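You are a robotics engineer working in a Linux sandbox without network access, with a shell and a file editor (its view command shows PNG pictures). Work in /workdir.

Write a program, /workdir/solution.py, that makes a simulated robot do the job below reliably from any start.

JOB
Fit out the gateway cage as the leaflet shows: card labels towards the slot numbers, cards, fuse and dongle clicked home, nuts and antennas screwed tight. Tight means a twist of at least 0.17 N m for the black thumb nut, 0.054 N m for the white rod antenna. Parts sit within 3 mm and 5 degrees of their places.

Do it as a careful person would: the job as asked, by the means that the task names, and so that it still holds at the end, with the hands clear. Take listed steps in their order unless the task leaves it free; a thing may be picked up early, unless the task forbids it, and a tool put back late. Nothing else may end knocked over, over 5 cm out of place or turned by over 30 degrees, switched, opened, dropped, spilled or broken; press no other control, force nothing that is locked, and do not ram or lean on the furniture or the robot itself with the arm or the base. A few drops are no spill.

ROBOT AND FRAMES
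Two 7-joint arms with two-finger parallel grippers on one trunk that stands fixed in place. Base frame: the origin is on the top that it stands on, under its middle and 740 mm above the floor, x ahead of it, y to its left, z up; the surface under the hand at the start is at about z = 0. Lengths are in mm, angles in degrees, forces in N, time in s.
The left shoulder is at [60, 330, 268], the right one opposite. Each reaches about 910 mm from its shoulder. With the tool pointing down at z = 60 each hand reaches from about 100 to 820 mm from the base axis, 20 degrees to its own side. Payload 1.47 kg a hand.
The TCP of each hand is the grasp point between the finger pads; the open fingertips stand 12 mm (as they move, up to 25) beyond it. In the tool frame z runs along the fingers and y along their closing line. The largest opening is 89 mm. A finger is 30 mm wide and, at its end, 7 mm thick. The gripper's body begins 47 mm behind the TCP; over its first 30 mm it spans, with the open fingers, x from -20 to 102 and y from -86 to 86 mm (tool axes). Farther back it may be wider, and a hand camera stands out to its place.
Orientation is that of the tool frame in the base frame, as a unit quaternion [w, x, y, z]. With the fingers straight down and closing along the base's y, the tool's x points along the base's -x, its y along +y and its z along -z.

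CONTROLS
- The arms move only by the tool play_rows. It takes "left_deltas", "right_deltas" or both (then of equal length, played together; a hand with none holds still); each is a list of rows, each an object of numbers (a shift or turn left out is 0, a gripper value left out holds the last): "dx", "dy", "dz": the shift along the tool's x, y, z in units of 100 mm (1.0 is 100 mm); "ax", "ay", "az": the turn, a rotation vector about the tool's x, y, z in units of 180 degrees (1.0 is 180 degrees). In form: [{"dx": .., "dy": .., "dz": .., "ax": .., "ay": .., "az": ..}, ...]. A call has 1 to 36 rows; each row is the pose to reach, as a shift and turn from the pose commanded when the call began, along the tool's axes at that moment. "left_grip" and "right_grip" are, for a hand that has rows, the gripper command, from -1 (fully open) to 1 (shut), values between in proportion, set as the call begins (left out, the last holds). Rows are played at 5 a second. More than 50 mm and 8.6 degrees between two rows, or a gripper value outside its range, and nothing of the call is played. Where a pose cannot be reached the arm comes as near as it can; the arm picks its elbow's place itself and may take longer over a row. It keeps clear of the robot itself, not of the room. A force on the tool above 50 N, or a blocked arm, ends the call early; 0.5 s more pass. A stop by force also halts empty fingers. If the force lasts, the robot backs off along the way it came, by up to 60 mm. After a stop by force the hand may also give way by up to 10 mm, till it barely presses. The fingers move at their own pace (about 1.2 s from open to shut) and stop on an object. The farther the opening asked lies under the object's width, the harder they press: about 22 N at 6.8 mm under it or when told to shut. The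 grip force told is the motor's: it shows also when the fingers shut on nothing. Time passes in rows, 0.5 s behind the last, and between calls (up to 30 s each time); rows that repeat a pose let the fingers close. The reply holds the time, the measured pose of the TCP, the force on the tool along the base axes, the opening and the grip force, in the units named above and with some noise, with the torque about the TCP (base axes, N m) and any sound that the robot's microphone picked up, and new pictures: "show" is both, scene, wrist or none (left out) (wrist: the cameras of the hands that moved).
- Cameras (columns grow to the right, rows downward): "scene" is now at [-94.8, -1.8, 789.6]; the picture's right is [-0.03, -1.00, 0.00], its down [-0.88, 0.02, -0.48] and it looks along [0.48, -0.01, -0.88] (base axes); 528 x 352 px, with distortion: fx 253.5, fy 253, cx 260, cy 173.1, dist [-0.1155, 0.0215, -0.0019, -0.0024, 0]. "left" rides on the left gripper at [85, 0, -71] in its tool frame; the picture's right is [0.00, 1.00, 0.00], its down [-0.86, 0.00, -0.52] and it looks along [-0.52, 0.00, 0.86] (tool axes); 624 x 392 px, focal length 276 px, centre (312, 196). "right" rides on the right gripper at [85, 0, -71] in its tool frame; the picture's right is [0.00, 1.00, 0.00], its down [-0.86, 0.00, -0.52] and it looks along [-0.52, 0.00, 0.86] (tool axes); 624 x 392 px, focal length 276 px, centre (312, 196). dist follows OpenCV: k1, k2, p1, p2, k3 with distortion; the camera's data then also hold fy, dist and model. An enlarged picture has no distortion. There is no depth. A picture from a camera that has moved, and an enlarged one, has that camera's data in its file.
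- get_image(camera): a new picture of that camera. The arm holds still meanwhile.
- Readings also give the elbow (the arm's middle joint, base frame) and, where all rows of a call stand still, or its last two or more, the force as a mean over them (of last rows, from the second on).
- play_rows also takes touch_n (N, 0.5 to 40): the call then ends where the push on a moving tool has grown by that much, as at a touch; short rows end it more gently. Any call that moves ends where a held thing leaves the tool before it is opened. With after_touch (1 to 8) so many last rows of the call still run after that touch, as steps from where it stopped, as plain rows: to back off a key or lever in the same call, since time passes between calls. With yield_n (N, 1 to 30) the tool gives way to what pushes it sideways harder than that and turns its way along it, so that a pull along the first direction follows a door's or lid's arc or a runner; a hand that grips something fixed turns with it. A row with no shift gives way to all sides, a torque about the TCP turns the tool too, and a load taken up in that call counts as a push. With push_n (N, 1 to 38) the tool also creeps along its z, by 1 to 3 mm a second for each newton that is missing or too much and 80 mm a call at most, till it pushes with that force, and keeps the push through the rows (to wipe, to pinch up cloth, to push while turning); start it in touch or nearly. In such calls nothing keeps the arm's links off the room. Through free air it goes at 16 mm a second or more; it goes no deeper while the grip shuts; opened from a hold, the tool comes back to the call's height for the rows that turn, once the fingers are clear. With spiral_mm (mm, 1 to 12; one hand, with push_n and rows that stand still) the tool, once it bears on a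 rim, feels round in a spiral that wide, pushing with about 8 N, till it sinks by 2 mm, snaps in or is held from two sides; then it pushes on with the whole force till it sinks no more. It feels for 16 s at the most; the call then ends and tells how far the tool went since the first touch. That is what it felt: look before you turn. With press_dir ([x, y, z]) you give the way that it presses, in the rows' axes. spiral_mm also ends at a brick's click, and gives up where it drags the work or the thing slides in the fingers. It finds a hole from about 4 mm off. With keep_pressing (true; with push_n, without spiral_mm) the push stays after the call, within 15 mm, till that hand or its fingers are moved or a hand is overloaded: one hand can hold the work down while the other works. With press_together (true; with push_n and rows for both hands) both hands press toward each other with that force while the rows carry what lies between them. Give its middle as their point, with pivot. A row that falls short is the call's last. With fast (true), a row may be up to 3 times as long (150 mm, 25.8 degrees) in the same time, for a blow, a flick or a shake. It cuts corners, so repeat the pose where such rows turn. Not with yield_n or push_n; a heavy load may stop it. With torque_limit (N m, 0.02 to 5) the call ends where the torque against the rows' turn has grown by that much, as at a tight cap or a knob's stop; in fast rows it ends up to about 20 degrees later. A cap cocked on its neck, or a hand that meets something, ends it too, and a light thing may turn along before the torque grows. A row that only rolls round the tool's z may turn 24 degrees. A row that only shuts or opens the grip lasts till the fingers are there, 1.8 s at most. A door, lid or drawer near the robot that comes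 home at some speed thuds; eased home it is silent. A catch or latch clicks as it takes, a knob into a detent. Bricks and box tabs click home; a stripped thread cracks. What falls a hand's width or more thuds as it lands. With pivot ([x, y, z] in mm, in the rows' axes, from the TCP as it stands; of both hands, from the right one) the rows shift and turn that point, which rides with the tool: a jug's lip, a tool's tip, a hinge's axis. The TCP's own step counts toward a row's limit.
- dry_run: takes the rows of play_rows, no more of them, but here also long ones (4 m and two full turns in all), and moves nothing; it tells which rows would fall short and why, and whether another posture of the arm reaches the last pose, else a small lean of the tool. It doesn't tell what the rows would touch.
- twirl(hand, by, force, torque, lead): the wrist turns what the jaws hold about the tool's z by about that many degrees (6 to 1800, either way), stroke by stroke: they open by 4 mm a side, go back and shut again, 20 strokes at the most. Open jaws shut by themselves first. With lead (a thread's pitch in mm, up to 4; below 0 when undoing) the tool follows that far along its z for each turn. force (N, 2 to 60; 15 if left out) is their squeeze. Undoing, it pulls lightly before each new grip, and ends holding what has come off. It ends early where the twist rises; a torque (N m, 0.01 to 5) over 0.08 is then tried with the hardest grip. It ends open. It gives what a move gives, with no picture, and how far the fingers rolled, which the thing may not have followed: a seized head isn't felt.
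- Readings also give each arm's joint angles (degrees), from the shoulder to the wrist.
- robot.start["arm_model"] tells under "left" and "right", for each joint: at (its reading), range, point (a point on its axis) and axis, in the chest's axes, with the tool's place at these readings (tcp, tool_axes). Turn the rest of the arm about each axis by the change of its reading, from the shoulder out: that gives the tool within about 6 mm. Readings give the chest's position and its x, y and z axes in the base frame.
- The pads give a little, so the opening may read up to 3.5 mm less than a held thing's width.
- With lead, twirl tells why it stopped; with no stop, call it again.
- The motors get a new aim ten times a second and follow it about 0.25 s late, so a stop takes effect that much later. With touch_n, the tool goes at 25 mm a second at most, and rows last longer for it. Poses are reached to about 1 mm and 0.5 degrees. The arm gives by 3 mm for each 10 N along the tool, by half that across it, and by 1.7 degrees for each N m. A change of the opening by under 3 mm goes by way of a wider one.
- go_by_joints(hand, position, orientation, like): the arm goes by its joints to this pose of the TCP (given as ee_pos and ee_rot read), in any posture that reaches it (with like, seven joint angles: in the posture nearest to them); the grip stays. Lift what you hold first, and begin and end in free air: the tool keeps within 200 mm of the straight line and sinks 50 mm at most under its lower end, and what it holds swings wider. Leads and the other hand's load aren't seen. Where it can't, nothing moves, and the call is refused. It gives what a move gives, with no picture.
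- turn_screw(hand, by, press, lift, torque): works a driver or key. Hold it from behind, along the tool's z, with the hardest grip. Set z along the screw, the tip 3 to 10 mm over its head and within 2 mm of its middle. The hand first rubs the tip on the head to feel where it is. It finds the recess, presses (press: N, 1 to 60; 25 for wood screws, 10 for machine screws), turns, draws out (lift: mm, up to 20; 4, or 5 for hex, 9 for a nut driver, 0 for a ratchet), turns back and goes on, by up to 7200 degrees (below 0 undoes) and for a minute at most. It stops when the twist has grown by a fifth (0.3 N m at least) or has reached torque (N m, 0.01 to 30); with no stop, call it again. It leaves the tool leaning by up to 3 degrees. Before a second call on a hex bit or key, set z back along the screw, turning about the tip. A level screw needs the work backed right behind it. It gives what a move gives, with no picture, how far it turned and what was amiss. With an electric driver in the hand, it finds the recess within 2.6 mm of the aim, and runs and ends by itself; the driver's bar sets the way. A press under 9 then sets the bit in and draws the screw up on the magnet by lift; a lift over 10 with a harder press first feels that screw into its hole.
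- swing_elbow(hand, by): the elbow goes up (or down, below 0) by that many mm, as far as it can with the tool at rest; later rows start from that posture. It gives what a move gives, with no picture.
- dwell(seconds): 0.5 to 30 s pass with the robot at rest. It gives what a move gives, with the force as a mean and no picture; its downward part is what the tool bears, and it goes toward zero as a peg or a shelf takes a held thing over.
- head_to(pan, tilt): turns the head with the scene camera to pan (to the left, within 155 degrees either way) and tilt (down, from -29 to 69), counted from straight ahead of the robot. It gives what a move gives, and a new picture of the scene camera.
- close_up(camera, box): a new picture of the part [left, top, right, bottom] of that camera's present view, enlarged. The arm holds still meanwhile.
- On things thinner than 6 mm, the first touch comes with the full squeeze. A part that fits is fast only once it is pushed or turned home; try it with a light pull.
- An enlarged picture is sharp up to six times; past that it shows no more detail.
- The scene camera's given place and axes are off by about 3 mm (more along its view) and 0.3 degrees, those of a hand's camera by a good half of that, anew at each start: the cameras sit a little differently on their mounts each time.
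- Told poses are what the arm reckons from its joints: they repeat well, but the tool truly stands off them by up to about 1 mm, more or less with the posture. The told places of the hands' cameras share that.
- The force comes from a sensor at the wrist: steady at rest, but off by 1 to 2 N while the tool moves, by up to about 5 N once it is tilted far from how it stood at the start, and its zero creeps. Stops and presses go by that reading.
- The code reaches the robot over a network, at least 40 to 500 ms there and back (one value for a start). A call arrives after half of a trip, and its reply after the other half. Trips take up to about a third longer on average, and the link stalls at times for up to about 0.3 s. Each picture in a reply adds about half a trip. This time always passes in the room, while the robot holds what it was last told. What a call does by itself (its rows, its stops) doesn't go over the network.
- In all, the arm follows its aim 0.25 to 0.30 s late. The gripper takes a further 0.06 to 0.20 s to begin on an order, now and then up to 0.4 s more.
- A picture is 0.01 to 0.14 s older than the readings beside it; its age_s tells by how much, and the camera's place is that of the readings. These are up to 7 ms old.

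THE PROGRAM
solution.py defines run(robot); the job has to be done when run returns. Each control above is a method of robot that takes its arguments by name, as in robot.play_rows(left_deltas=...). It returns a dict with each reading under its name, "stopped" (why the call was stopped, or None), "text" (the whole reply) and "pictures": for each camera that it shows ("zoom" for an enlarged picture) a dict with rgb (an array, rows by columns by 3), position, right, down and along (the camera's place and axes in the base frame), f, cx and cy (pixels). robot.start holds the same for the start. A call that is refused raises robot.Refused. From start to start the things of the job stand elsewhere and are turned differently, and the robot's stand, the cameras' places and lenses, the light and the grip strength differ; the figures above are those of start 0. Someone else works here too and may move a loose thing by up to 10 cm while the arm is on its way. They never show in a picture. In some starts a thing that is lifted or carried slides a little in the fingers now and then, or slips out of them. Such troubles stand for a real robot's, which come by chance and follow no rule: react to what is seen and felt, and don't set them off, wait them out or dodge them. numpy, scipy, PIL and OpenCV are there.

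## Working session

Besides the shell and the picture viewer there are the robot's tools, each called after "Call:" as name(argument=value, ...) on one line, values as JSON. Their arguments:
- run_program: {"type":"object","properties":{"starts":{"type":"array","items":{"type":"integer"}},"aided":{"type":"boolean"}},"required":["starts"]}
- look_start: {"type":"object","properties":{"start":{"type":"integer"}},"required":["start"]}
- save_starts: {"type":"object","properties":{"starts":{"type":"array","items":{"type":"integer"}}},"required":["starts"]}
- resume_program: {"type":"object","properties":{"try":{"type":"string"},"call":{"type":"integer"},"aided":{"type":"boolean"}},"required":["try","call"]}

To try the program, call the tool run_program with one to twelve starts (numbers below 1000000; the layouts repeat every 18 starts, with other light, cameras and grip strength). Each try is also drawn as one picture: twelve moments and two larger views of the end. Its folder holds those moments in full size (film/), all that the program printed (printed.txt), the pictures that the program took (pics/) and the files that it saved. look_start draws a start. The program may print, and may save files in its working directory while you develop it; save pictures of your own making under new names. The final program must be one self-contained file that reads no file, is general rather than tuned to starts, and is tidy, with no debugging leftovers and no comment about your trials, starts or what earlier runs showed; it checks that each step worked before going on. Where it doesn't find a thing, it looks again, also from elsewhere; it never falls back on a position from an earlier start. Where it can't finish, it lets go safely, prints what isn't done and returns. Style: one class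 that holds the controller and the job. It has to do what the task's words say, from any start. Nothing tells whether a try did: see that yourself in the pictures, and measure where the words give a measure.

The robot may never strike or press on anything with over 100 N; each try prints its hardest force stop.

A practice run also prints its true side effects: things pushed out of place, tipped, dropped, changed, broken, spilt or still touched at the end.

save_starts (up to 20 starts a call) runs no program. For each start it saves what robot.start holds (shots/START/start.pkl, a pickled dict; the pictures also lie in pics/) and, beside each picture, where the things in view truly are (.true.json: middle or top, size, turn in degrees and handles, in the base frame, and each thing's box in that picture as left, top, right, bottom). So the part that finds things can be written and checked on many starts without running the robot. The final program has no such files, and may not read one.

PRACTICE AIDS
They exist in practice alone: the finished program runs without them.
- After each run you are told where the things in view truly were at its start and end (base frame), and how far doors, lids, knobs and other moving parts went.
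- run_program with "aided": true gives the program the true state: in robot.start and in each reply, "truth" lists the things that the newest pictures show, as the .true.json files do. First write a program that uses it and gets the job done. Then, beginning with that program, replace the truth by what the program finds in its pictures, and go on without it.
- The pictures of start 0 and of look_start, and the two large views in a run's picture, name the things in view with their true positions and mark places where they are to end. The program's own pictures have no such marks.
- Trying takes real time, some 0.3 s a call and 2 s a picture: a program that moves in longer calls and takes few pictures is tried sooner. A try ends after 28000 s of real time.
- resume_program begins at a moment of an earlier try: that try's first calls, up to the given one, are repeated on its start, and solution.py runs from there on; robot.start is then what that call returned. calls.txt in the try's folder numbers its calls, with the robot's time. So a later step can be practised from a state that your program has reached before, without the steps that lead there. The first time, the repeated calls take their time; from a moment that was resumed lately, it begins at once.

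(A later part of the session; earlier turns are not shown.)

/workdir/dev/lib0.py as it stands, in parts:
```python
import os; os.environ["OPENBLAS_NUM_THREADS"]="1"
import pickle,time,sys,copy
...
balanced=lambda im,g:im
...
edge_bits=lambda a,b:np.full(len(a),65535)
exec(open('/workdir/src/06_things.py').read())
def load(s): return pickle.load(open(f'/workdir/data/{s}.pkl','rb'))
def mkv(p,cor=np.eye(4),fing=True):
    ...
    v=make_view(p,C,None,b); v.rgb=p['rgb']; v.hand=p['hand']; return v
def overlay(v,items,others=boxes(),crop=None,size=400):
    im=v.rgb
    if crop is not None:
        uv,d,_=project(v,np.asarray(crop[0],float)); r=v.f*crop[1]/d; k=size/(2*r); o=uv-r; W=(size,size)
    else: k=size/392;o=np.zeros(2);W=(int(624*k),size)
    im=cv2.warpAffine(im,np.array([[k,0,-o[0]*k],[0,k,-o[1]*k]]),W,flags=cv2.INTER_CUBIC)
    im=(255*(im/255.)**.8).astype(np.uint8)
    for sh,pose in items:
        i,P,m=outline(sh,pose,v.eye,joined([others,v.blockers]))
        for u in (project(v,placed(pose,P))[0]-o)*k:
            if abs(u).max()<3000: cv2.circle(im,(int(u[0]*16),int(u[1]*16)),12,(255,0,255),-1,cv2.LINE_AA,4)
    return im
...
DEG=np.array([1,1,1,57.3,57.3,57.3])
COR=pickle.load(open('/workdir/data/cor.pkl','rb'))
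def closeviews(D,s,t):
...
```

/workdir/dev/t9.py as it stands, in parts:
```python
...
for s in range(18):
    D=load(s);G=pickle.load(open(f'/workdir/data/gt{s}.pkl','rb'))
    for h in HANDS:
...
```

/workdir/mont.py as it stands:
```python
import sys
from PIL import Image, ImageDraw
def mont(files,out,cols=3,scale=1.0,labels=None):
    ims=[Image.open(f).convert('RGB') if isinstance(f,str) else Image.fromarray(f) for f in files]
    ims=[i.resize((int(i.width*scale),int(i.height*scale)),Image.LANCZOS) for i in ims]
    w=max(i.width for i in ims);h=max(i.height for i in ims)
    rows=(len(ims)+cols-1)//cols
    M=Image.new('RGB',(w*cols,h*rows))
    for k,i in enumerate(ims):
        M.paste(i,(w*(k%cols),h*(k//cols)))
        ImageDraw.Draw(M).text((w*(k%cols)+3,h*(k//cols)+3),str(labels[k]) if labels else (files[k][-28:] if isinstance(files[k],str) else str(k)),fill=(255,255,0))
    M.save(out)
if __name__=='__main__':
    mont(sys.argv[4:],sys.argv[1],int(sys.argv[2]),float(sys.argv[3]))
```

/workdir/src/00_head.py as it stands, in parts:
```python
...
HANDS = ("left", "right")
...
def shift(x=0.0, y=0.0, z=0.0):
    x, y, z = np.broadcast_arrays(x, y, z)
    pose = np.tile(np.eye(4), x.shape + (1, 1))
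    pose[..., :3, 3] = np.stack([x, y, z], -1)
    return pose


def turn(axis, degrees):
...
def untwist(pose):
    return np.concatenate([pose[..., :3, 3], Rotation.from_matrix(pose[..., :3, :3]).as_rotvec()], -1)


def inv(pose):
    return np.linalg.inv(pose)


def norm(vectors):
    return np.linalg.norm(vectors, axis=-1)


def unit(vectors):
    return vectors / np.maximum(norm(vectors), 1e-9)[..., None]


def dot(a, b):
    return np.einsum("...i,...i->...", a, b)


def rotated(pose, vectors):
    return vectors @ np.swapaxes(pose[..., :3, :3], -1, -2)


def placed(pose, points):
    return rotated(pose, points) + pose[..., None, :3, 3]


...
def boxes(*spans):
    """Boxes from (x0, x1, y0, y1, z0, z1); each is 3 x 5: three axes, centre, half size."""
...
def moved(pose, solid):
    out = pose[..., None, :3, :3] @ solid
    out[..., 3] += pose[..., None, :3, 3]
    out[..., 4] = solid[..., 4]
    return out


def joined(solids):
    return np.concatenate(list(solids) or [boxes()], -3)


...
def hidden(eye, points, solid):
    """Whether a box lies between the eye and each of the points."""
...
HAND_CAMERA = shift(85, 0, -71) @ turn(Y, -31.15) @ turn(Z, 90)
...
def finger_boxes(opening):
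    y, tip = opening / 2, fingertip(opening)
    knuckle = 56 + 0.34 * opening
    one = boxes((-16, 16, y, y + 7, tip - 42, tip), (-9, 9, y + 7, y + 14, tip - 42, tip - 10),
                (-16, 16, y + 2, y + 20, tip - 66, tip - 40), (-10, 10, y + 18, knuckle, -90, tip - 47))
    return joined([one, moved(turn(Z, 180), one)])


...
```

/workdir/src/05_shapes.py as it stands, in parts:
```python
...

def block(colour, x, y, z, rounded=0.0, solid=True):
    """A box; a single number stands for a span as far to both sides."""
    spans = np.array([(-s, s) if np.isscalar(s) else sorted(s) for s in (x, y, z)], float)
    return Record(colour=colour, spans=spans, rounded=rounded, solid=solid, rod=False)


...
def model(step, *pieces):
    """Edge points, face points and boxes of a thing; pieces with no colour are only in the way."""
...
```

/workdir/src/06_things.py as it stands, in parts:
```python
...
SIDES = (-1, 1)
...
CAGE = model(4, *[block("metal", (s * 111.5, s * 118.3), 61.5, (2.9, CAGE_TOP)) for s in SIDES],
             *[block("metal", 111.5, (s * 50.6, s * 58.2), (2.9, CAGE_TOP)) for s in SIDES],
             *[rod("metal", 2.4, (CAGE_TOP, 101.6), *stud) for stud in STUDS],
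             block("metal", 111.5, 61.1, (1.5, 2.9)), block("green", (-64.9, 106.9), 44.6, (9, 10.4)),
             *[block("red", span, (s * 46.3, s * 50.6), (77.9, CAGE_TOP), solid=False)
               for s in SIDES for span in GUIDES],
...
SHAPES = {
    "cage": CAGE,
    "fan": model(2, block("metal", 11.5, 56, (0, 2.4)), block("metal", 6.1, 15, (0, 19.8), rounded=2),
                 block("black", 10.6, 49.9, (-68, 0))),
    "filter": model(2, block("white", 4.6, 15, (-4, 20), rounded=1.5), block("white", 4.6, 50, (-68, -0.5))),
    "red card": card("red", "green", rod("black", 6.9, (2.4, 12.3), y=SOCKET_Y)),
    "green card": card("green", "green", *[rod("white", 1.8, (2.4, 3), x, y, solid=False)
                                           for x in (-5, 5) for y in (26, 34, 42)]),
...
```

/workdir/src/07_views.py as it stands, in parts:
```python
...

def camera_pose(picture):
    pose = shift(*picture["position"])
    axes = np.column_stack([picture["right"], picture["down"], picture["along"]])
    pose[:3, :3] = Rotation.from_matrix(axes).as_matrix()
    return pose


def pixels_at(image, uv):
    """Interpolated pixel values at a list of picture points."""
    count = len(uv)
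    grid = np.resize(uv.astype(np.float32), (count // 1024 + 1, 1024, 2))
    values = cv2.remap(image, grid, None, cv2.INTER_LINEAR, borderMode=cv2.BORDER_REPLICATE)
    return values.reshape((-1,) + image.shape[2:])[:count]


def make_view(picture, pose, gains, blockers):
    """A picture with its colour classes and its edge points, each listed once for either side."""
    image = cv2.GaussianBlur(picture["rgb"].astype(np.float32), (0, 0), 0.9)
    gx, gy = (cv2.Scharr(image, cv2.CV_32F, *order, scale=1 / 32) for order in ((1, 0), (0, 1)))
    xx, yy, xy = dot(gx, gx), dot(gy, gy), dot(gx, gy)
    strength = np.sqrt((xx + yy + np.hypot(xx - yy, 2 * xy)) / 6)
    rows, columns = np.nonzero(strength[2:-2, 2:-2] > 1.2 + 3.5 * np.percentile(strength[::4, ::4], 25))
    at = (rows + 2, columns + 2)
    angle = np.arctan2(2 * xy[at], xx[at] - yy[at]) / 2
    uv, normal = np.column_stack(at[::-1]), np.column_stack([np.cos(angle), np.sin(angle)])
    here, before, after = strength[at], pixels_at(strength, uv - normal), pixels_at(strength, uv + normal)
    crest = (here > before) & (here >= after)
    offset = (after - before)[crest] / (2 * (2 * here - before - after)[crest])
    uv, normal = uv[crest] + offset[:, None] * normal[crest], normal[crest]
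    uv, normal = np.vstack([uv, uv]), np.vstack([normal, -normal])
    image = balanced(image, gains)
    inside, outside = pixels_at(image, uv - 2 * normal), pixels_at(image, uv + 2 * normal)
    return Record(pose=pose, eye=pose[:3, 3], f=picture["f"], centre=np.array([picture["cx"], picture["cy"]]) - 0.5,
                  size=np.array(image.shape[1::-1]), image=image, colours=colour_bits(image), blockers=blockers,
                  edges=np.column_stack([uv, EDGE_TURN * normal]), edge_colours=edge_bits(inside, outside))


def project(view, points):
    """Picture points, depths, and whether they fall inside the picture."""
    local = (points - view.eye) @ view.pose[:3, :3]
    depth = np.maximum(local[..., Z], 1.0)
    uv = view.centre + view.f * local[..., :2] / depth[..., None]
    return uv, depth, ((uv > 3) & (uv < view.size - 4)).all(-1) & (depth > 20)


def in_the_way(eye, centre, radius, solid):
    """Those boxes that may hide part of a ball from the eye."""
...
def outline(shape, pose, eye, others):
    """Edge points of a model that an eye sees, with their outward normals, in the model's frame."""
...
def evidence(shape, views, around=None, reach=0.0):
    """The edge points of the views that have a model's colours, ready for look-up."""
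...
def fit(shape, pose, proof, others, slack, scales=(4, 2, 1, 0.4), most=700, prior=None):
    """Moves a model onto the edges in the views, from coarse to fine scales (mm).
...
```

View /workdir/v/a.png

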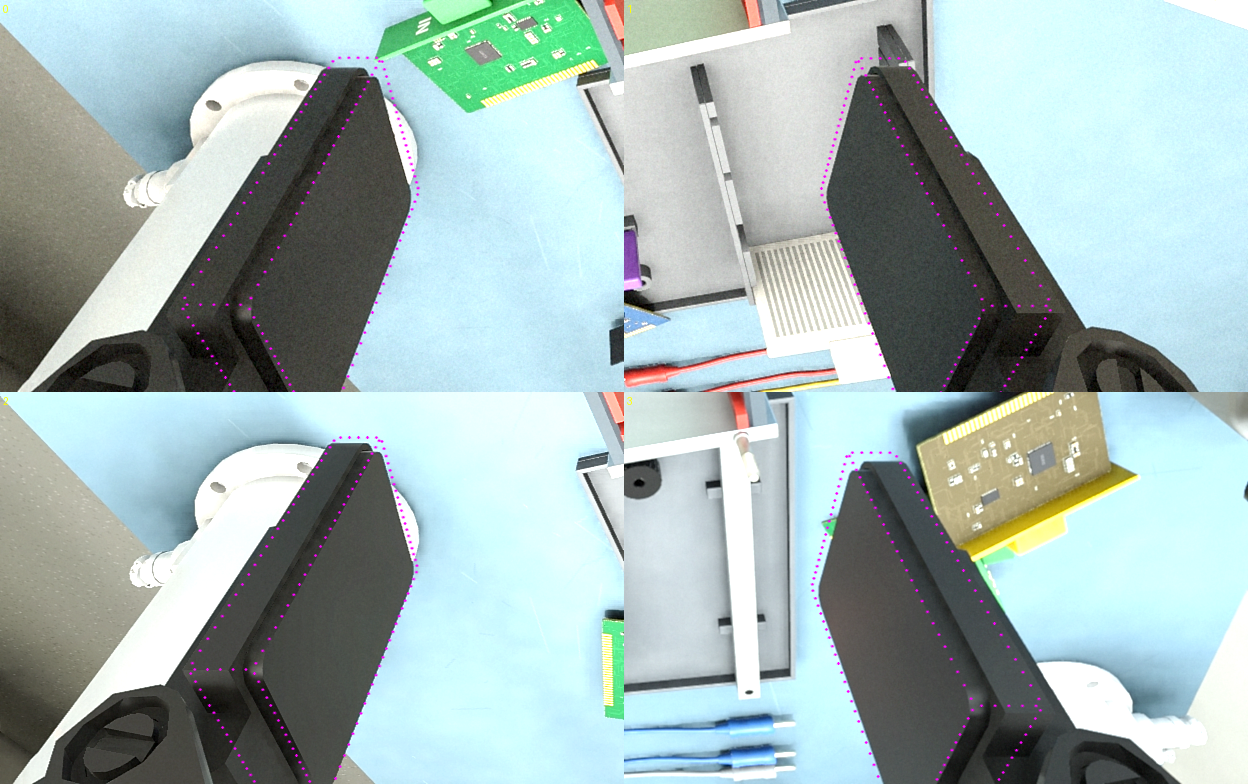

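```bash
cd /workdir && python - <<'E'
s=open('src/05_shapes.py').read()
s=s.replace('''def block(colour''','''# Ranges of hue, saturation and brightness.
PALETTE = {"red": (-14, 13, 0.33, 1, 25, 300), "orange": (15, 34, 0.4, 1, 45, 300), "brown": (14, 34, 0.22, 1, 30, 215),
           "yellow": (39, 62, 0.45, 1, 50, 300), "gold": (35, 72, 0.27, 1, 50, 300),
           "olive": (28, 64, 0.11, 0.75, 20, 185), "green": (100, 158, 0.18, 1, 15, 300),
           "blue": (205.5, 228, 0.38, 1, 30, 300), "purple": (248, 290, 0.22, 1, 25, 300),
           "black": (-30, 330, 0, 1, 0, 55), "white": (-30, 330, 0, 0.14, 75, 300),
           "metal": (-30, 330, 0, 0.14, 45, 300)}
COLOURS = list(PALETTE)


def block(colour''',1)
open('src/05_shapes.py','w').write(s)
s=open('src/06_things.py').read()
s=s.replace('''    "cage": CAGE,
''','''    "cage": CAGE,
    "tray": model(6, *[block("metal", (s * 117.5, s * 120), 125, (0, 9)) for s in SIDES],
                  *[block("metal", 120, (s * 122.5, s * 125), (0, 9)) for s in SIDES],
                  block("metal", 117.5, 122.5, (0, 4)),
                  *[block("metal", 93.3, wall, (4, 34)) for wall in ((-2, 5.7), (98.7, 106.5))]),
''')
open('src/06_things.py','w').write(s)
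s=open('src/07_views.py').read()
s=s.replace('''def camera_pose(''','''EDGE_TURN = 10.0    # weight of an edge's direction against its place in a look-up
SHEET = 2000.0      # spacing that keeps views and colours apart in a look-up
UNHIDDEN = 15       # the bit of a pixel that the robot doesn't cover
MAT = np.array([86.0, 110.0, 122.0])


def white_balance(pictures):
    """Gains that bring the table's mat to its usual colour."""
    pixels = np.vstack([picture["rgb"][::6, ::6].reshape(-1, 3) for picture in pictures]) + 1.0
    blueness = pixels[:, 2] / pixels[:, 0]
    gains = MAT / np.median(pixels[blueness > np.percentile(blueness, 60)], 0)
    return np.clip(gains / gains[1], 0.88, 1.12) * np.clip(gains[1], 0.8, 1.25)


def colour_bits(image):
    """For each pixel, one bit for each colour of the palette that it may be."""
    hue, saturation, value = cv2.split(cv2.cvtColor(image, cv2.COLOR_RGB2HSV))
    hue = (hue + 30) % 360 - 30
    bits = np.zeros(hue.shape, np.uint16)
    for bit, (name, (h0, h1, s0, s1, v0, v1)) in enumerate(PALETTE.items()):
        match = (hue >= h0) & (hue <= h1) & (saturation >= s0) & (saturation <= s1) & (value >= v0) & (value <= v1)
        if name == "black":
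            match |= (saturation < 0.16) & (value < 92)
        bits |= match.astype(np.uint16) << bit
    return bits


def edge_bits(inside, outside):
    """The colours that an edge may bound; metal mirrors any, and black shines grey."""
    brighter = inside.max(1) - outside.max(1)
    dull = np.ptp(inside, axis=1) < 0.16 * inside.max(1)
    bits = colour_bits(inside[None])[0] if len(inside) else np.zeros(0, np.uint16)
    black, white, metal = (1 << COLOURS.index(name) for name in ("black", "white", "metal"))
    return (bits | metal | np.where(dull & (brighter < 0) & (inside.max(1) < 130), black, 0)
            | np.where(inside.min(1) > outside.min(1) + 25, white, 0))


def camera_pose(''',1)
a=s.index('    image = balanced(image, gains)'); b=s.index('def project')
s=s[:a]+'''    image *= gains
    inside, outside = pixels_at(image, uv - 2 * normal), pixels_at(image, uv + 2 * normal)
    view = Record(pose=pose, eye=pose[:3, 3], f=picture["f"], centre=np.array([picture["cx"], picture["cy"]]) - 0.5,
                  size=np.array(image.shape[1::-1]), blockers=blockers,
                  edges=np.column_stack([uv, EDGE_TURN * normal]), edge_colours=edge_bits(inside, outside))
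    grid = (np.stack(np.meshgrid(*[np.arange(3.5, n, 8) for n in view.size]), -1) - view.centre) / view.f
    rays = rotated(pose, unit(np.dstack([grid, np.ones(grid.shape[:2])])))
    free, view.steep = (cv2.resize(mask.astype(np.uint8), view.size, interpolation=cv2.INTER_NEAREST) for mask in
                        (~hidden(view.eye, view.eye + 700 * rays, blockers), rays[..., Z] < -0.62))
    view.colours = (colour_bits(image) | 1 << UNHIDDEN) * free
    return view


'''+s[b:]
open('src/07_views.py','w').write(s)
open('src/08_search.py','w').write('''

# ---------------------------------------------------------------- finding things

CELL = 4.0
FLAT = [(0, 0)]
SLAB_RESTS = [(0, 0), (15, 0), (30, 0), (45, 0)] + list(itertools.product((60, 71, 81, 91, 101, 112), range(-30, 31, 10)))
ROD_RESTS = [(0, 0), (12, 0), (75, 0), (90, 0), (105, 0)]
RESTS = {"cage": FLAT, "tray": FLAT, "lock bar": [(0, 0), (4, 0), (8, 0), (0, 90)], "nut": [(0, 0), (20, 0), (90, 0)],
         "fuse": ROD_RESTS, "antenna": ROD_RESTS, "dongle": ROD_RESTS + [(0, 90)]}


def colour_volume(views, low, high):
    """For each cell over the table, the share of the views from above that show each colour there."""
    origin = np.array([low[X], low[Y], -CELL])
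    nx, ny = ((np.array(high) - low) / CELL).astype(int)
    counts = np.zeros((32, ny, nx, 16), np.uint8)
    for view in views:
        lens = np.array([[view.f, 0, view.centre[0]], [0, view.f, view.centre[1]], [0, 0, 1]])
        bits = view.colours * view.steep
        for level, layer in enumerate(counts):
            plane = (lens @ (inv(view.pose) @ shift(*origin) @ shift(z=CELL * level))[:3])[:, [X, Y, 3]] * [CELL, CELL, 1]
            warped = cv2.warpPerspective(bits, plane, (nx, ny), flags=cv2.INTER_NEAREST | cv2.WARP_INVERSE_MAP)
            layer += np.unpackbits(warped.view(np.uint8), bitorder="little").reshape(ny, nx, 16)
    for layer in counts:
        layer[:] = layer * (255 / np.maximum(layer[..., UNHIDDEN:], np.float32(2)))
    return Record(share=np.ascontiguousarray(np.moveaxis(counts, -1, 0)), origin=origin)


def stencil(shape, lean):
    """Points that show a leaning model's colours from above, and points round it that don't."""
    eye, faces = np.array([0, 0, 500.0]), shape.faces
    points = placed(lean, faces.point)
    up = (rotated(lean, faces.normal)[:, Z] > 0.3) & ~hidden(eye, points, moved(lean, shape.opaque))
    index, rim, outward = outline(shape, lean, eye, boxes())
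    halo = placed(lean, rim + 7 * outward)
    clear = ~hidden(eye, 2 * halo - eye, moved(lean, shape.solid))
    pick = np.random.default_rng(0).permutation
    inner, outer = pick(np.flatnonzero(up))[:120], pick(np.flatnonzero(clear))[:50]
    weights = np.bincount(faces.colour[inner])[faces.colour[inner]] ** -0.6
    return Record(point=np.vstack([points[inner], halo[outer]]), inner=len(inner),
                  colour=np.concatenate([faces.colour[inner], shape.edges.colour[index[outer]]]),
                  weight=np.concatenate([weights / weights.sum(), np.full(len(outer), -0.8 / len(outer))]) / 255)


def hunches(kind, volume, count):
    """The poses, well apart, in which a thing's colours agree best with the volume."""
    shape, flat = SHAPES[kind], volume.share.ravel()
    strides, cells, found = np.array(volume.share.strides), {}, []
    for tilt, roll in RESTS.get(kind, SLAB_RESTS):
        lean = turn(X, roll) @ turn(Y, tilt)
        marks = stencil(shape, lean)
        colour = np.bincount(marks.colour[:marks.inner], marks.colour[:marks.inner] != COLOURS.index("metal")).argmax() \\
            if kind == "cage" else np.bincount(marks.colour[:marks.inner]).argmax()
        like = marks.point[:marks.inner][marks.colour[:marks.inner] == colour]
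        anchor = like[np.argmin(norm(like - like.mean(0)))]
        if colour not in cells:
            cells[colour] = np.argwhere(volume.share[colour] > 100)[:, ::-1]
        lowest = CELL * cells[colour][:, Z] + volume.origin[Z] - anchor[Z] + placed(lean, shape.edges.point)[:, Z].min()
        places = cells[colour][(lowest > -4) & (lowest < (3 if RESTS.get(kind) is FLAT else 16))]
        if not len(places):
            continue
        starts, quick = places @ strides[:0:-1], np.r_[:min(marks.inner, 10), -6:0]
        reach = norm(marks.point[:marks.inner, :2] - marks.point[:marks.inner, :2].mean(0)).max()
        for yaw in np.linspace(0, 360, int(reach) + 1, endpoint=False):
            offsets = np.round(rotated(turn(Z, yaw), marks.point - anchor) / CELL).astype(int) @ strides[:0:-1]
            offsets += strides[0] * marks.colour
            rough = flat.take(starts[:, None] + offsets[quick], mode="clip") @ np.sign(marks.weight[quick])
            best = np.argpartition(-rough, min(100, len(rough) - 1))[:100]
            scores = flat.take(starts[best, None] + offsets, mode="clip") @ marks.weight
            for k in np.argsort(-scores)[:40 if reach < 15 else 6]:
                found.append((scores[k], places[best[k]], yaw, anchor, lean))
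    found.sort(key=lambda hunch: -hunch[0])
    corners, chosen = shape.centre + 0.7 * shape.radius * np.vstack([np.eye(3), -np.eye(3)]), []
    for score, place, yaw, anchor, lean in found[:1500]:
        pose = shift(*volume.origin + CELL * place) @ turn(Z, yaw) @ shift(*-anchor) @ lean
        here = placed(pose, corners)
        distances = np.array([norm(here[:, None] - other).min(1).max() for _, other, _ in chosen])
        nearby = sum(norm(here.mean(0) - other.mean(0)) < 0.6 * shape.radius for _, other, _ in chosen)
        if score > 0.1 and (distances > 7).all() and nearby < count / 3:
            chosen.append((pose, here, score))
            if len(chosen) == count:
                break
    return [(pose, score) for pose, _, score in chosen]


def colour_match(shape, pose, views, others):
    """The share of a model's faces that have their colour in the views, small pieces counting more."""
    faces, hits, tries = shape.faces, np.zeros(len(COLOURS)), np.zeros(len(COLOURS))
    points, normals = placed(pose, faces.point), rotated(pose, faces.normal)
    middle = placed(pose, shape.centre[None])[0]
    for view in views:
        uv, _, inside = project(view, points)
        index = np.flatnonzero(inside & (dot(normals, unit(view.eye - points)) > 0.35))
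        solid = joined([moved(pose, shape.opaque), in_the_way(view.eye, middle, shape.radius, others)])
        index = index[~hidden(view.eye, points[index], solid)]
        bits = view.colours[tuple(np.round(uv[index, ::-1]).astype(int).T)]
        np.add.at(hits, faces.colour[index], bits >> faces.colour[index] & 1)
        np.add.at(tries, faces.colour[index], bits >> UNHIDDEN)
    return (hits / np.sqrt(tries + 1)).sum() / max(np.sqrt(tries).sum(), 1)
''')
E
cd dev && cat > lib1.py <<'E'
import os; os.environ["OPENBLAS_NUM_THREADS"]="1"
import pickle,time,sys,copy,glob
sys.path.insert(0,'/workdir')
from mont import mont
for f in sorted(glob.glob('/workdir/src/0*.py')): exec(compile(open(f).read(),f,'exec'))
cv2.setNumThreads(1)
np.set_printoptions(precision=2,suppress=True,linewidth=170)
DEG=np.array([1,1,1,57.3,57.3,57.3])
COR=pickle.load(open('/workdir/data/cor.pkl','rb'))
def load(s): return pickle.load(open(f'/workdir/data/{s}.pkl','rb'))
def gt(s): return pickle.load(open(f'/workdir/data/gt{s}.pkl','rb'))
def mkvs(s,D,P):
    g={h:white_balance([p for p in D['survey'] if p['hand']==h]) for h in HANDS}; V=[]
    for p in P:
        b=moved(camera_pose(p)@inv(HAND_CAMERA),finger_boxes(89)); b[...,4]+=1.5
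        v=make_view(p,camera_pose(p)@COR[s,p['hand']],g[p['hand']],b); v.rgb=p['rgb']; V.append(v)
    return V
def mid(k,p): return placed(p,SHAPES[k].centre[None])[0]
src=open('/workdir/dev/lib0.py').read(); exec(src[src.index('def overlay'):src.index("A='any'")])
E
cat > t11.py <<'E'
from lib1 import *
for s in map(int,sys.argv[1:]):
    D=load(s);t0=time.time();V=mkvs(s,D,D['survey']);t1=time.time()
    vol=colour_volume(V,(-80,-900),(760,900));t2=time.time();G=gt(s);out=[];th=0
    for k in SHAPES:
        t3=time.time();H=hunches(k,vol,18);th+=time.time()-t3; sh=SHAPES[k];R=[];evs={}
        for pose,sc in H:
            c=mid(k,pose); near=[v for v in V if project(v,c)[2]]; near=sorted(near,key=lambda v:norm(v.eye-c))[:6]
            r=fit(sh,pose,evidence(sh,near,c,sh.radius+10),boxes(),(8,8,1,.5,.5,8) if k in('cage','tray') else (8,8,8,10,10,10),(4,2,1,.7),300)
            R.append((r.score*colour_match(sh,r.pose,near,boxes()),r.score,sc,r.pose))
        R.sort(key=lambda r:-r[0]); mine=[g for g in G if g[0]==k]
        good=lambda r,g:norm(mid(k,r[3])-mid(k,g[1]))<4 and r[3][:3,2]@g[1][:3,2]>.98
        T=[max([r[0] for r in R if good(r,g)],default=0) for g in mine]; F=max([r[0] for r in R if not any(good(r,g) for g in mine)],default=0)
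        out.append('%s %s/%d%s'%(k[:3]+k[4:5]*0,','.join('%d'%(100*t) for t in T),100*F,'!' if T and min(T)<=F else ''))
    print(s,' '.join(out),'t %.0f %.0f %.0f %.0f'%(t1-t0,t2-t1,th,time.time()-t2-th),flush=True)
E
(python t11.py 0 1 2 3 & python t11.py 4 5 6 7; wait)
```

```text
0 cag 37/3 tra /30 fan 0/51! fil 0/38! red 42/19 gre 0,0/59! yel 34/21 bla 41/14 blu 37/9 ora 25/25! loc 0/69! nut 65,60/59 fus 56/30 don 66/17 ant 0,0/24! t 1 1 69 13
4 cag 37/3 tra /25 fan 55/54 fil 0/76! red 51/19 gre 0,0/53! yel 63/25 bla 0/22! blu 20/21! ora 48/24 loc 0/83! nut 0,0/33! fus 60/31 don 64/21 ant 0,0/22! t 2 1 73 14
1 cag 0/1! tra /51 fan 77/46 fil 0/69! red 40/22 gre 49,51/22 yel 50/0 bla 0/25! blu 28/22 ora 32/18 loc 0/57! nut 0,57/38! fus 0/23! don 72/25 ant 0,0/26! t 1 1 57 12
5 cag 0/2! tra /46 fan 0/47! fil 0/68! red 44/28 gre 48,35/8 yel 0/52! bla 25/8 blu 39/16 ora 38/17 loc 0/62! nut 0,0/36! fus 53/29 don 48/18 ant 0/30! t 1 1 53 11
2 cag 32/21 tra /52 fan 79/46 fil 0/54! red 34/16 gre 49,0/23! yel 55/14 bla 24/8 blu 29/13 ora 46/23 loc 0/63! nut 66,63/35 fus 63/29 don 74/21 ant 0,0/29! t 2 1 46 11
6 cag 0/23! tra /42 fan 75/34 fil 0/56! red 45/14 gre 45,48/42 yel 0/38! bla 39/20 blu 28/19 ora 57/22 loc 0/66! nut 0,49/48! fus 63/21 don 65/13 ant 0,0/26! t 1 1 46 12
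3 cag 0/4! tra /24 fan 0/48! fil 0/74! red 42/19 gre 35,52/20 yel 55/25 bla 0/15! blu 33/28 ora 49/17 loc 0/81! nut 0,0/24! fus 45/27 don 44/23 ant 0/28! t 1 1 48 10
7 cag 0/4! tra /41 fan 74/54 fil 0/60! red 50/17 gre 53,45/27 yel 49/0 bla 23/5 blu 23/24! ora 35/35 loc 0/76! nut 64,57/34 fus 59/21 don 64/18 ant 0,0/27! t 1 1 72 9
```

```bash
cd /workdir && cat >> src/08_search.py <<'E'


def straightened(picture):
    """A picture of the head's camera without its lens's distortion."""
    lens, plain = (np.array([[picture["f"], 0, picture["cx"]], [0, fy, picture["cy"]], [0, 0, 1]])
                   for fy in (picture.get("fy", picture["f"]), picture["f"]))
    return {**picture, "rgb": cv2.undistort(picture["rgb"], lens, np.array(picture.get("dist", [0.0] * 5)), None, plain)}


def table_corners(pictures):
    """The near right and the far left corner of the blue mat."""
    grid = np.stack(np.meshgrid(np.arange(-200, 1000, 4.0), np.arange(-1100, 1100, 4.0), [0.0]), -1)[:, :, 0]
    mat = np.zeros(grid.shape[:2], np.uint8)
    for picture in pictures:
        local = placed(inv(camera_pose(picture)), grid)
        uv = [picture["cx"], picture["cy"]] + picture["f"] * local[..., :2] / np.maximum(local[..., Z:], 1)
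        red, green, blue = cv2.split(cv2.blur(cv2.remap(picture["rgb"], uv.astype(np.float32), None, cv2.INTER_LINEAR), (3, 3)))
        mat |= (blue > 1.17 * red + 2) & (green > 1.1 * red + 2)
    mat = cv2.morphologyEx(mat, cv2.MORPH_OPEN, np.ones((7, 7)))
    _, patches, sizes, _ = cv2.connectedComponentsWithStats(cv2.dilate(mat, np.ones((25, 25))))
    points = grid[(patches == 1 + sizes[1:, cv2.CC_STAT_AREA].argmax()) & (mat > 0)]
    return np.percentile(points[:, :2], [0.1, 99.9], axis=0)


def leaflet_pose(views, low, high):
    """Where the leaflet leans at the back of the table."""
    proof = evidence(LEAFLET, views)
    fits = [fit(LEAFLET, shift(x, y) @ turn(Y, -LEAFLET_SLOPE), proof, boxes(), (20, 60, 20, 3, 1, 3), (20, 10, 5, 2), 200)
            for x in high[X] - np.array([180, 210, 240]) for y in np.arange(low[Y] + 200, high[Y] - 200, 50)]
    return max(fits, key=lambda result: result.score * result.total ** 0.3).pose
E
cat >> src/06_things.py <<'E'
LEAFLET = model(8, block("white", (0, 320), 210, (-3, 0)), block(None, (40, 320), 210, (-60, -3)))
LEAFLET_SLOPE = 54.0
E
cd dev && cat > t12.py <<'E'
from lib1 import *
ims=[];RM={}
for s in range(18):
    D=load(s); P=[straightened(p) for p in D['room']]; S=straightened(D['start']['pictures']['scene'])
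    lo,hi=table_corners(P); g=white_balance([S]); V=[make_view(p,camera_pose(p),g,boxes()) for p in P+[S]]
    t0=time.time();L=leaflet_pose(V,lo,hi);RM[s]=(lo,hi,L)
    print(s,lo,hi,table_corners([S]).ravel(),L[:3,3].round(),(untwist(L@turn(Y,54))*DEG)[3:].round(1),round(time.time()-t0,1))
    if s in(0,6,8,13,14,16):
        V[2].rgb=S['rgb']; ims.append(overlay(V[2],[(LEAFLET,L)],size=392)[:352,:528])
pickle.dump(RM,open('/workdir/data/room.pkl','wb'))
mont(ims,'/workdir/v/a.png',3,1)
E
python t12.py
```

```text
0 [ -48. -756.] [740. 628.] [ -44. -756.  740.  624.] [580. -83. -50.] [ 0.5 -2.3  0.3] 1.7
1 [ -48. -856.] [752. 544.] [ -44. -852.  752.  540.] [ 589. -117.  -43.] [-0.2 -1.5  0.2] 1.9
2 [ -48. -848.] [736. 532.] [ -48. -848.  736.  536.] [ 503. -160.    5.] [ 2.4 -1.2  3.1] 1.3Traceback (most recent call last):
  File "/workdir/dev/t12.py", line 6, in <module>
    t0=time.time();L=leaflet_pose(V,lo,hi);RM[s]=(lo,hi,L)
                     ~~~~~~~~~~~~^^^^^^^^^
  File "/workdir/src/08_search.py", line 130, in leaflet_pose
    return max(fits, key=lambda result: result.score * result.total ** 0.3).pose
           ~~~^^^^^^^^^^^^^^^^^^^^^^^^^^^^^^^^^^^^^^^^^^^^^^^^^^^^^^^^^^^^^
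ValueError: max() iterable argument is empty
```

View /workdir/v/a.png

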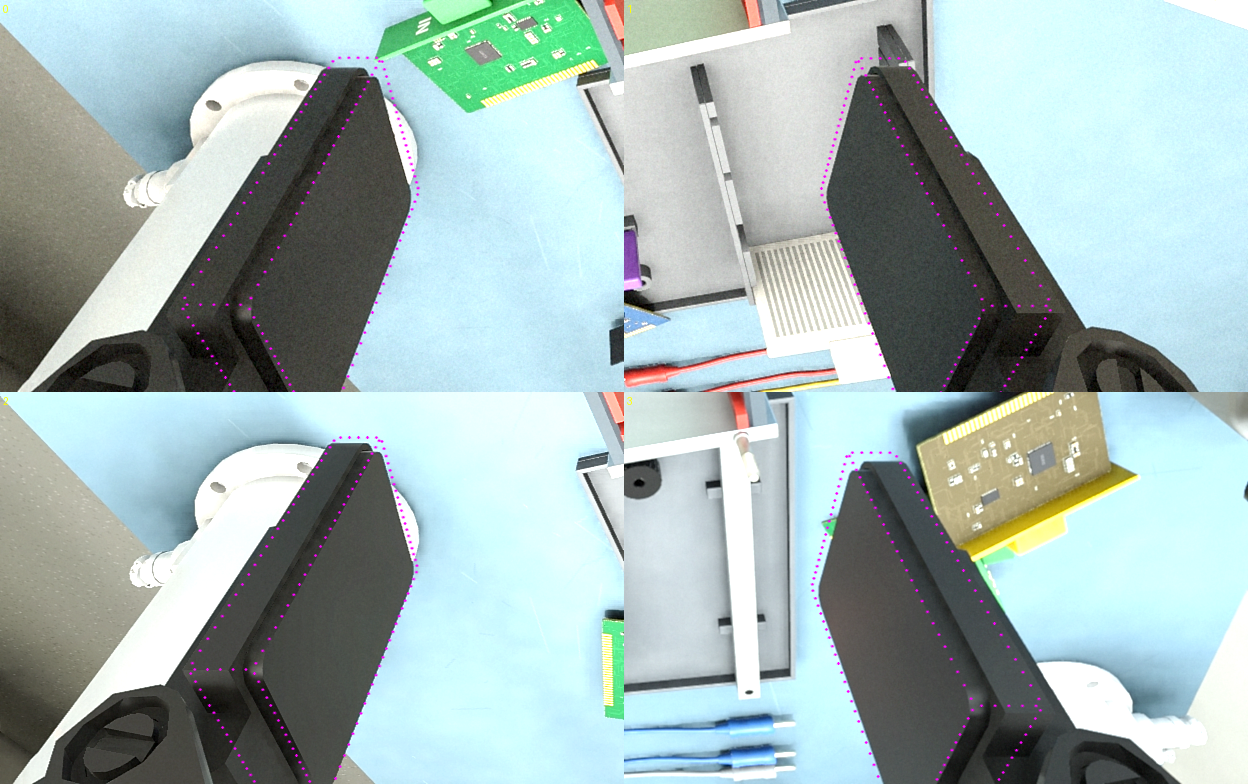

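```bash
cd /workdir && python - <<'E'
s=open('src/08_search.py').read()
s=s[:s.index('def table_corners')]+'''def colours_at(picture, points):
    """A picture's colours where it shows the points, not a number for those outside it."""
    local = placed(inv(camera_pose(picture)), points.reshape(-1, 3))
    uv = [picture["cx"], picture["cy"]] + picture["f"] * local[:, :2] / np.maximum(local[:, Z:], 1)
    colours = pixels_at(cv2.blur(picture["rgb"], (3, 3)), uv) + 3.0
    colours[((uv < 0) | (uv > picture["rgb"].shape[1::-1])).any(1)] = np.nan
    return colours.reshape(points.shape)


def table_corners(pictures):
    """The near right and the far left corner of the blue mat."""
    grid = np.stack(np.meshgrid(np.arange(-200, 1000, 4.0), np.arange(-1100, 1100, 4.0), [0.0]), -1)[:, :, 0]
    colours = np.array([colours_at(picture, grid) for picture in pictures])
    blueness = colours[..., 2] / colours[..., 0]
    usual = np.nanpercentile(blueness[:, norm(grid - [300, 0, 0]) < 350], 80)
    mat = cv2.morphologyEx((blueness > 0.87 * usual).any(0).astype(np.uint8), cv2.MORPH_OPEN, np.ones((7, 7)))
    _, patches, sizes, _ = cv2.connectedComponentsWithStats(cv2.dilate(mat, np.ones((25, 25))))
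    points = grid[(patches == 1 + sizes[1:, cv2.CC_STAT_AREA].argmax()) & (mat > 0)]
    return np.percentile(points[:, :2], [0.1, 99.9], axis=0)


def leaflet_pose(pictures, low, high):
    """Where the leaflet leans at the back of the table, by the bright rim of its lower half."""
    rim = np.array([(0, y, -1, 0) for y in np.linspace(-200, 200, 21)]
                   + [(x, 210 * side, 0, side) for x in np.linspace(10, 150, 10) for side in SIDES])
    pairs = np.pad([rim[:, :2] + away * rim[:, 2:] for away in (-6, 8)], ((0, 0), (0, 0), (0, 1)))
    x, y, yaw = np.meshgrid(high[X] - np.arange(150, 280, 5), np.arange(low[Y] + 200, high[Y] - 200, 6), np.arange(-8, 9, 2))
    poses = (shift(x, y) @ turn(Z, yaw) @ turn(Y, -LEAFLET_SLOPE)).reshape(-1, 1, 4, 4)
    contrast = 0
    for picture in pictures:
        red = colours_at(picture, placed(poses, pairs))[..., 0]
        contrast = contrast + np.nansum(np.clip(red[:, 0] - red[:, 1], -20, 60), 1)
    return poses[contrast.argmax(), 0]
'''
open('src/08_search.py','w').write(s)
E
cd dev; sed -i 's/L=leaflet_pose(V,lo,hi)/L=leaflet_pose(P,lo,hi)/; s/(untwist(L@turn(Y,54))\*DEG)\[3:\].round(1),round(time.time()-t0,1)/(untwist(L@turn(Y,54))*DEG)[5].round(1),leaflet_pose([S],lo,hi)[:2,3]/' t12.py; python t12.py
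```

```text
0 [ -48. -756.] [740. 624.] [ -44. -756.  736.  624.] [545. -64.   0.] 0.0 [540. -64.]
1 [ -48. -852.] [748. 540.] [ -44. -852.  748.  540.] [ 558. -124.    0.] 0.0 [ 558. -130.]
2 [ -52. -856.] [744. 536.] [ -52. -856.  740.  536.] [ 544. -158.    0.] -2.0 [ 544. -158.]
3 [ -56. -840.] [740. 532.] [ -52. -836.  736.  540.] [ 530. -124.    0.] 0.0 [ 535. -124.]
4 [ -48. -856.] [756. 548.] [ -44. -852.  752.  544.] [ 556. -158.    0.] 0.0 [ 561. -164.]
5 [ -44. -864.] [752. 540.] [ -44. -864.  752.  492.] [ 552. -160.    0.] -2.0 [ 552. -160.]
6 [-104. -896.] [688. 488.] [-100. -900.  688.  488.] [ 498. -240.    0.] 0.0 [ 498. -240.]
7 [ -52. -656.] [744. 740.] [ -52. -656.  744.  740.] [544.  24.   0.] 2.0 [544.  30.]
8 [ -56. -752.] [744. 640.] [ -52. -748.  744.  640.] [ 549. -108.    0.] -2.0 [ 544. -108.]
9 [ -52. -852.] [740. 536.] [ -52. -848.  736.  540.] [ 530. -214.    0.] -2.0 [ 530. -214.]
10 [ -52. -752.] [736. 624.] [ -52. -756.  736.  624.] [ 531. -132.    0.] 2.0 [ 526. -132.]
11 [-100. -696.] [688. 688.] [ -96. -692.  688.  688.] [503.  -4.   0.] 0.0 [503.  -4.]
12 [ -48. -752.] [748. 640.] [ -44. -752.  744.  640.] [548. -54.   0.] 0.0 [553. -54.]
13 [ -52. -456.] [740. 936.] [ -52.   -456.    736.    932.15] [555. 236.   0.] -2.0 [550. 230.]
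14 [ -52. -760.] [744. 636.] [ -52. -760.  744.  640.] [529. -32.   0.] 0.0 [534. -32.]
15 [ -52. -552.] [740. 836.] [ -52. -548.  740.  840.] [545. 152.   0.] 2.0 [545. 152.]
16 [ -48. -864.] [748. 532.] [ -48. -864.  748.  532.] [ 553. -202.    0.] -2.0 [ 548. -208.]
17 [ -52. -848.] [732. 532.] [ -48. -848.  732.  532.] [ 547. -168.    0.] 0.0 [ 552. -168.]
```

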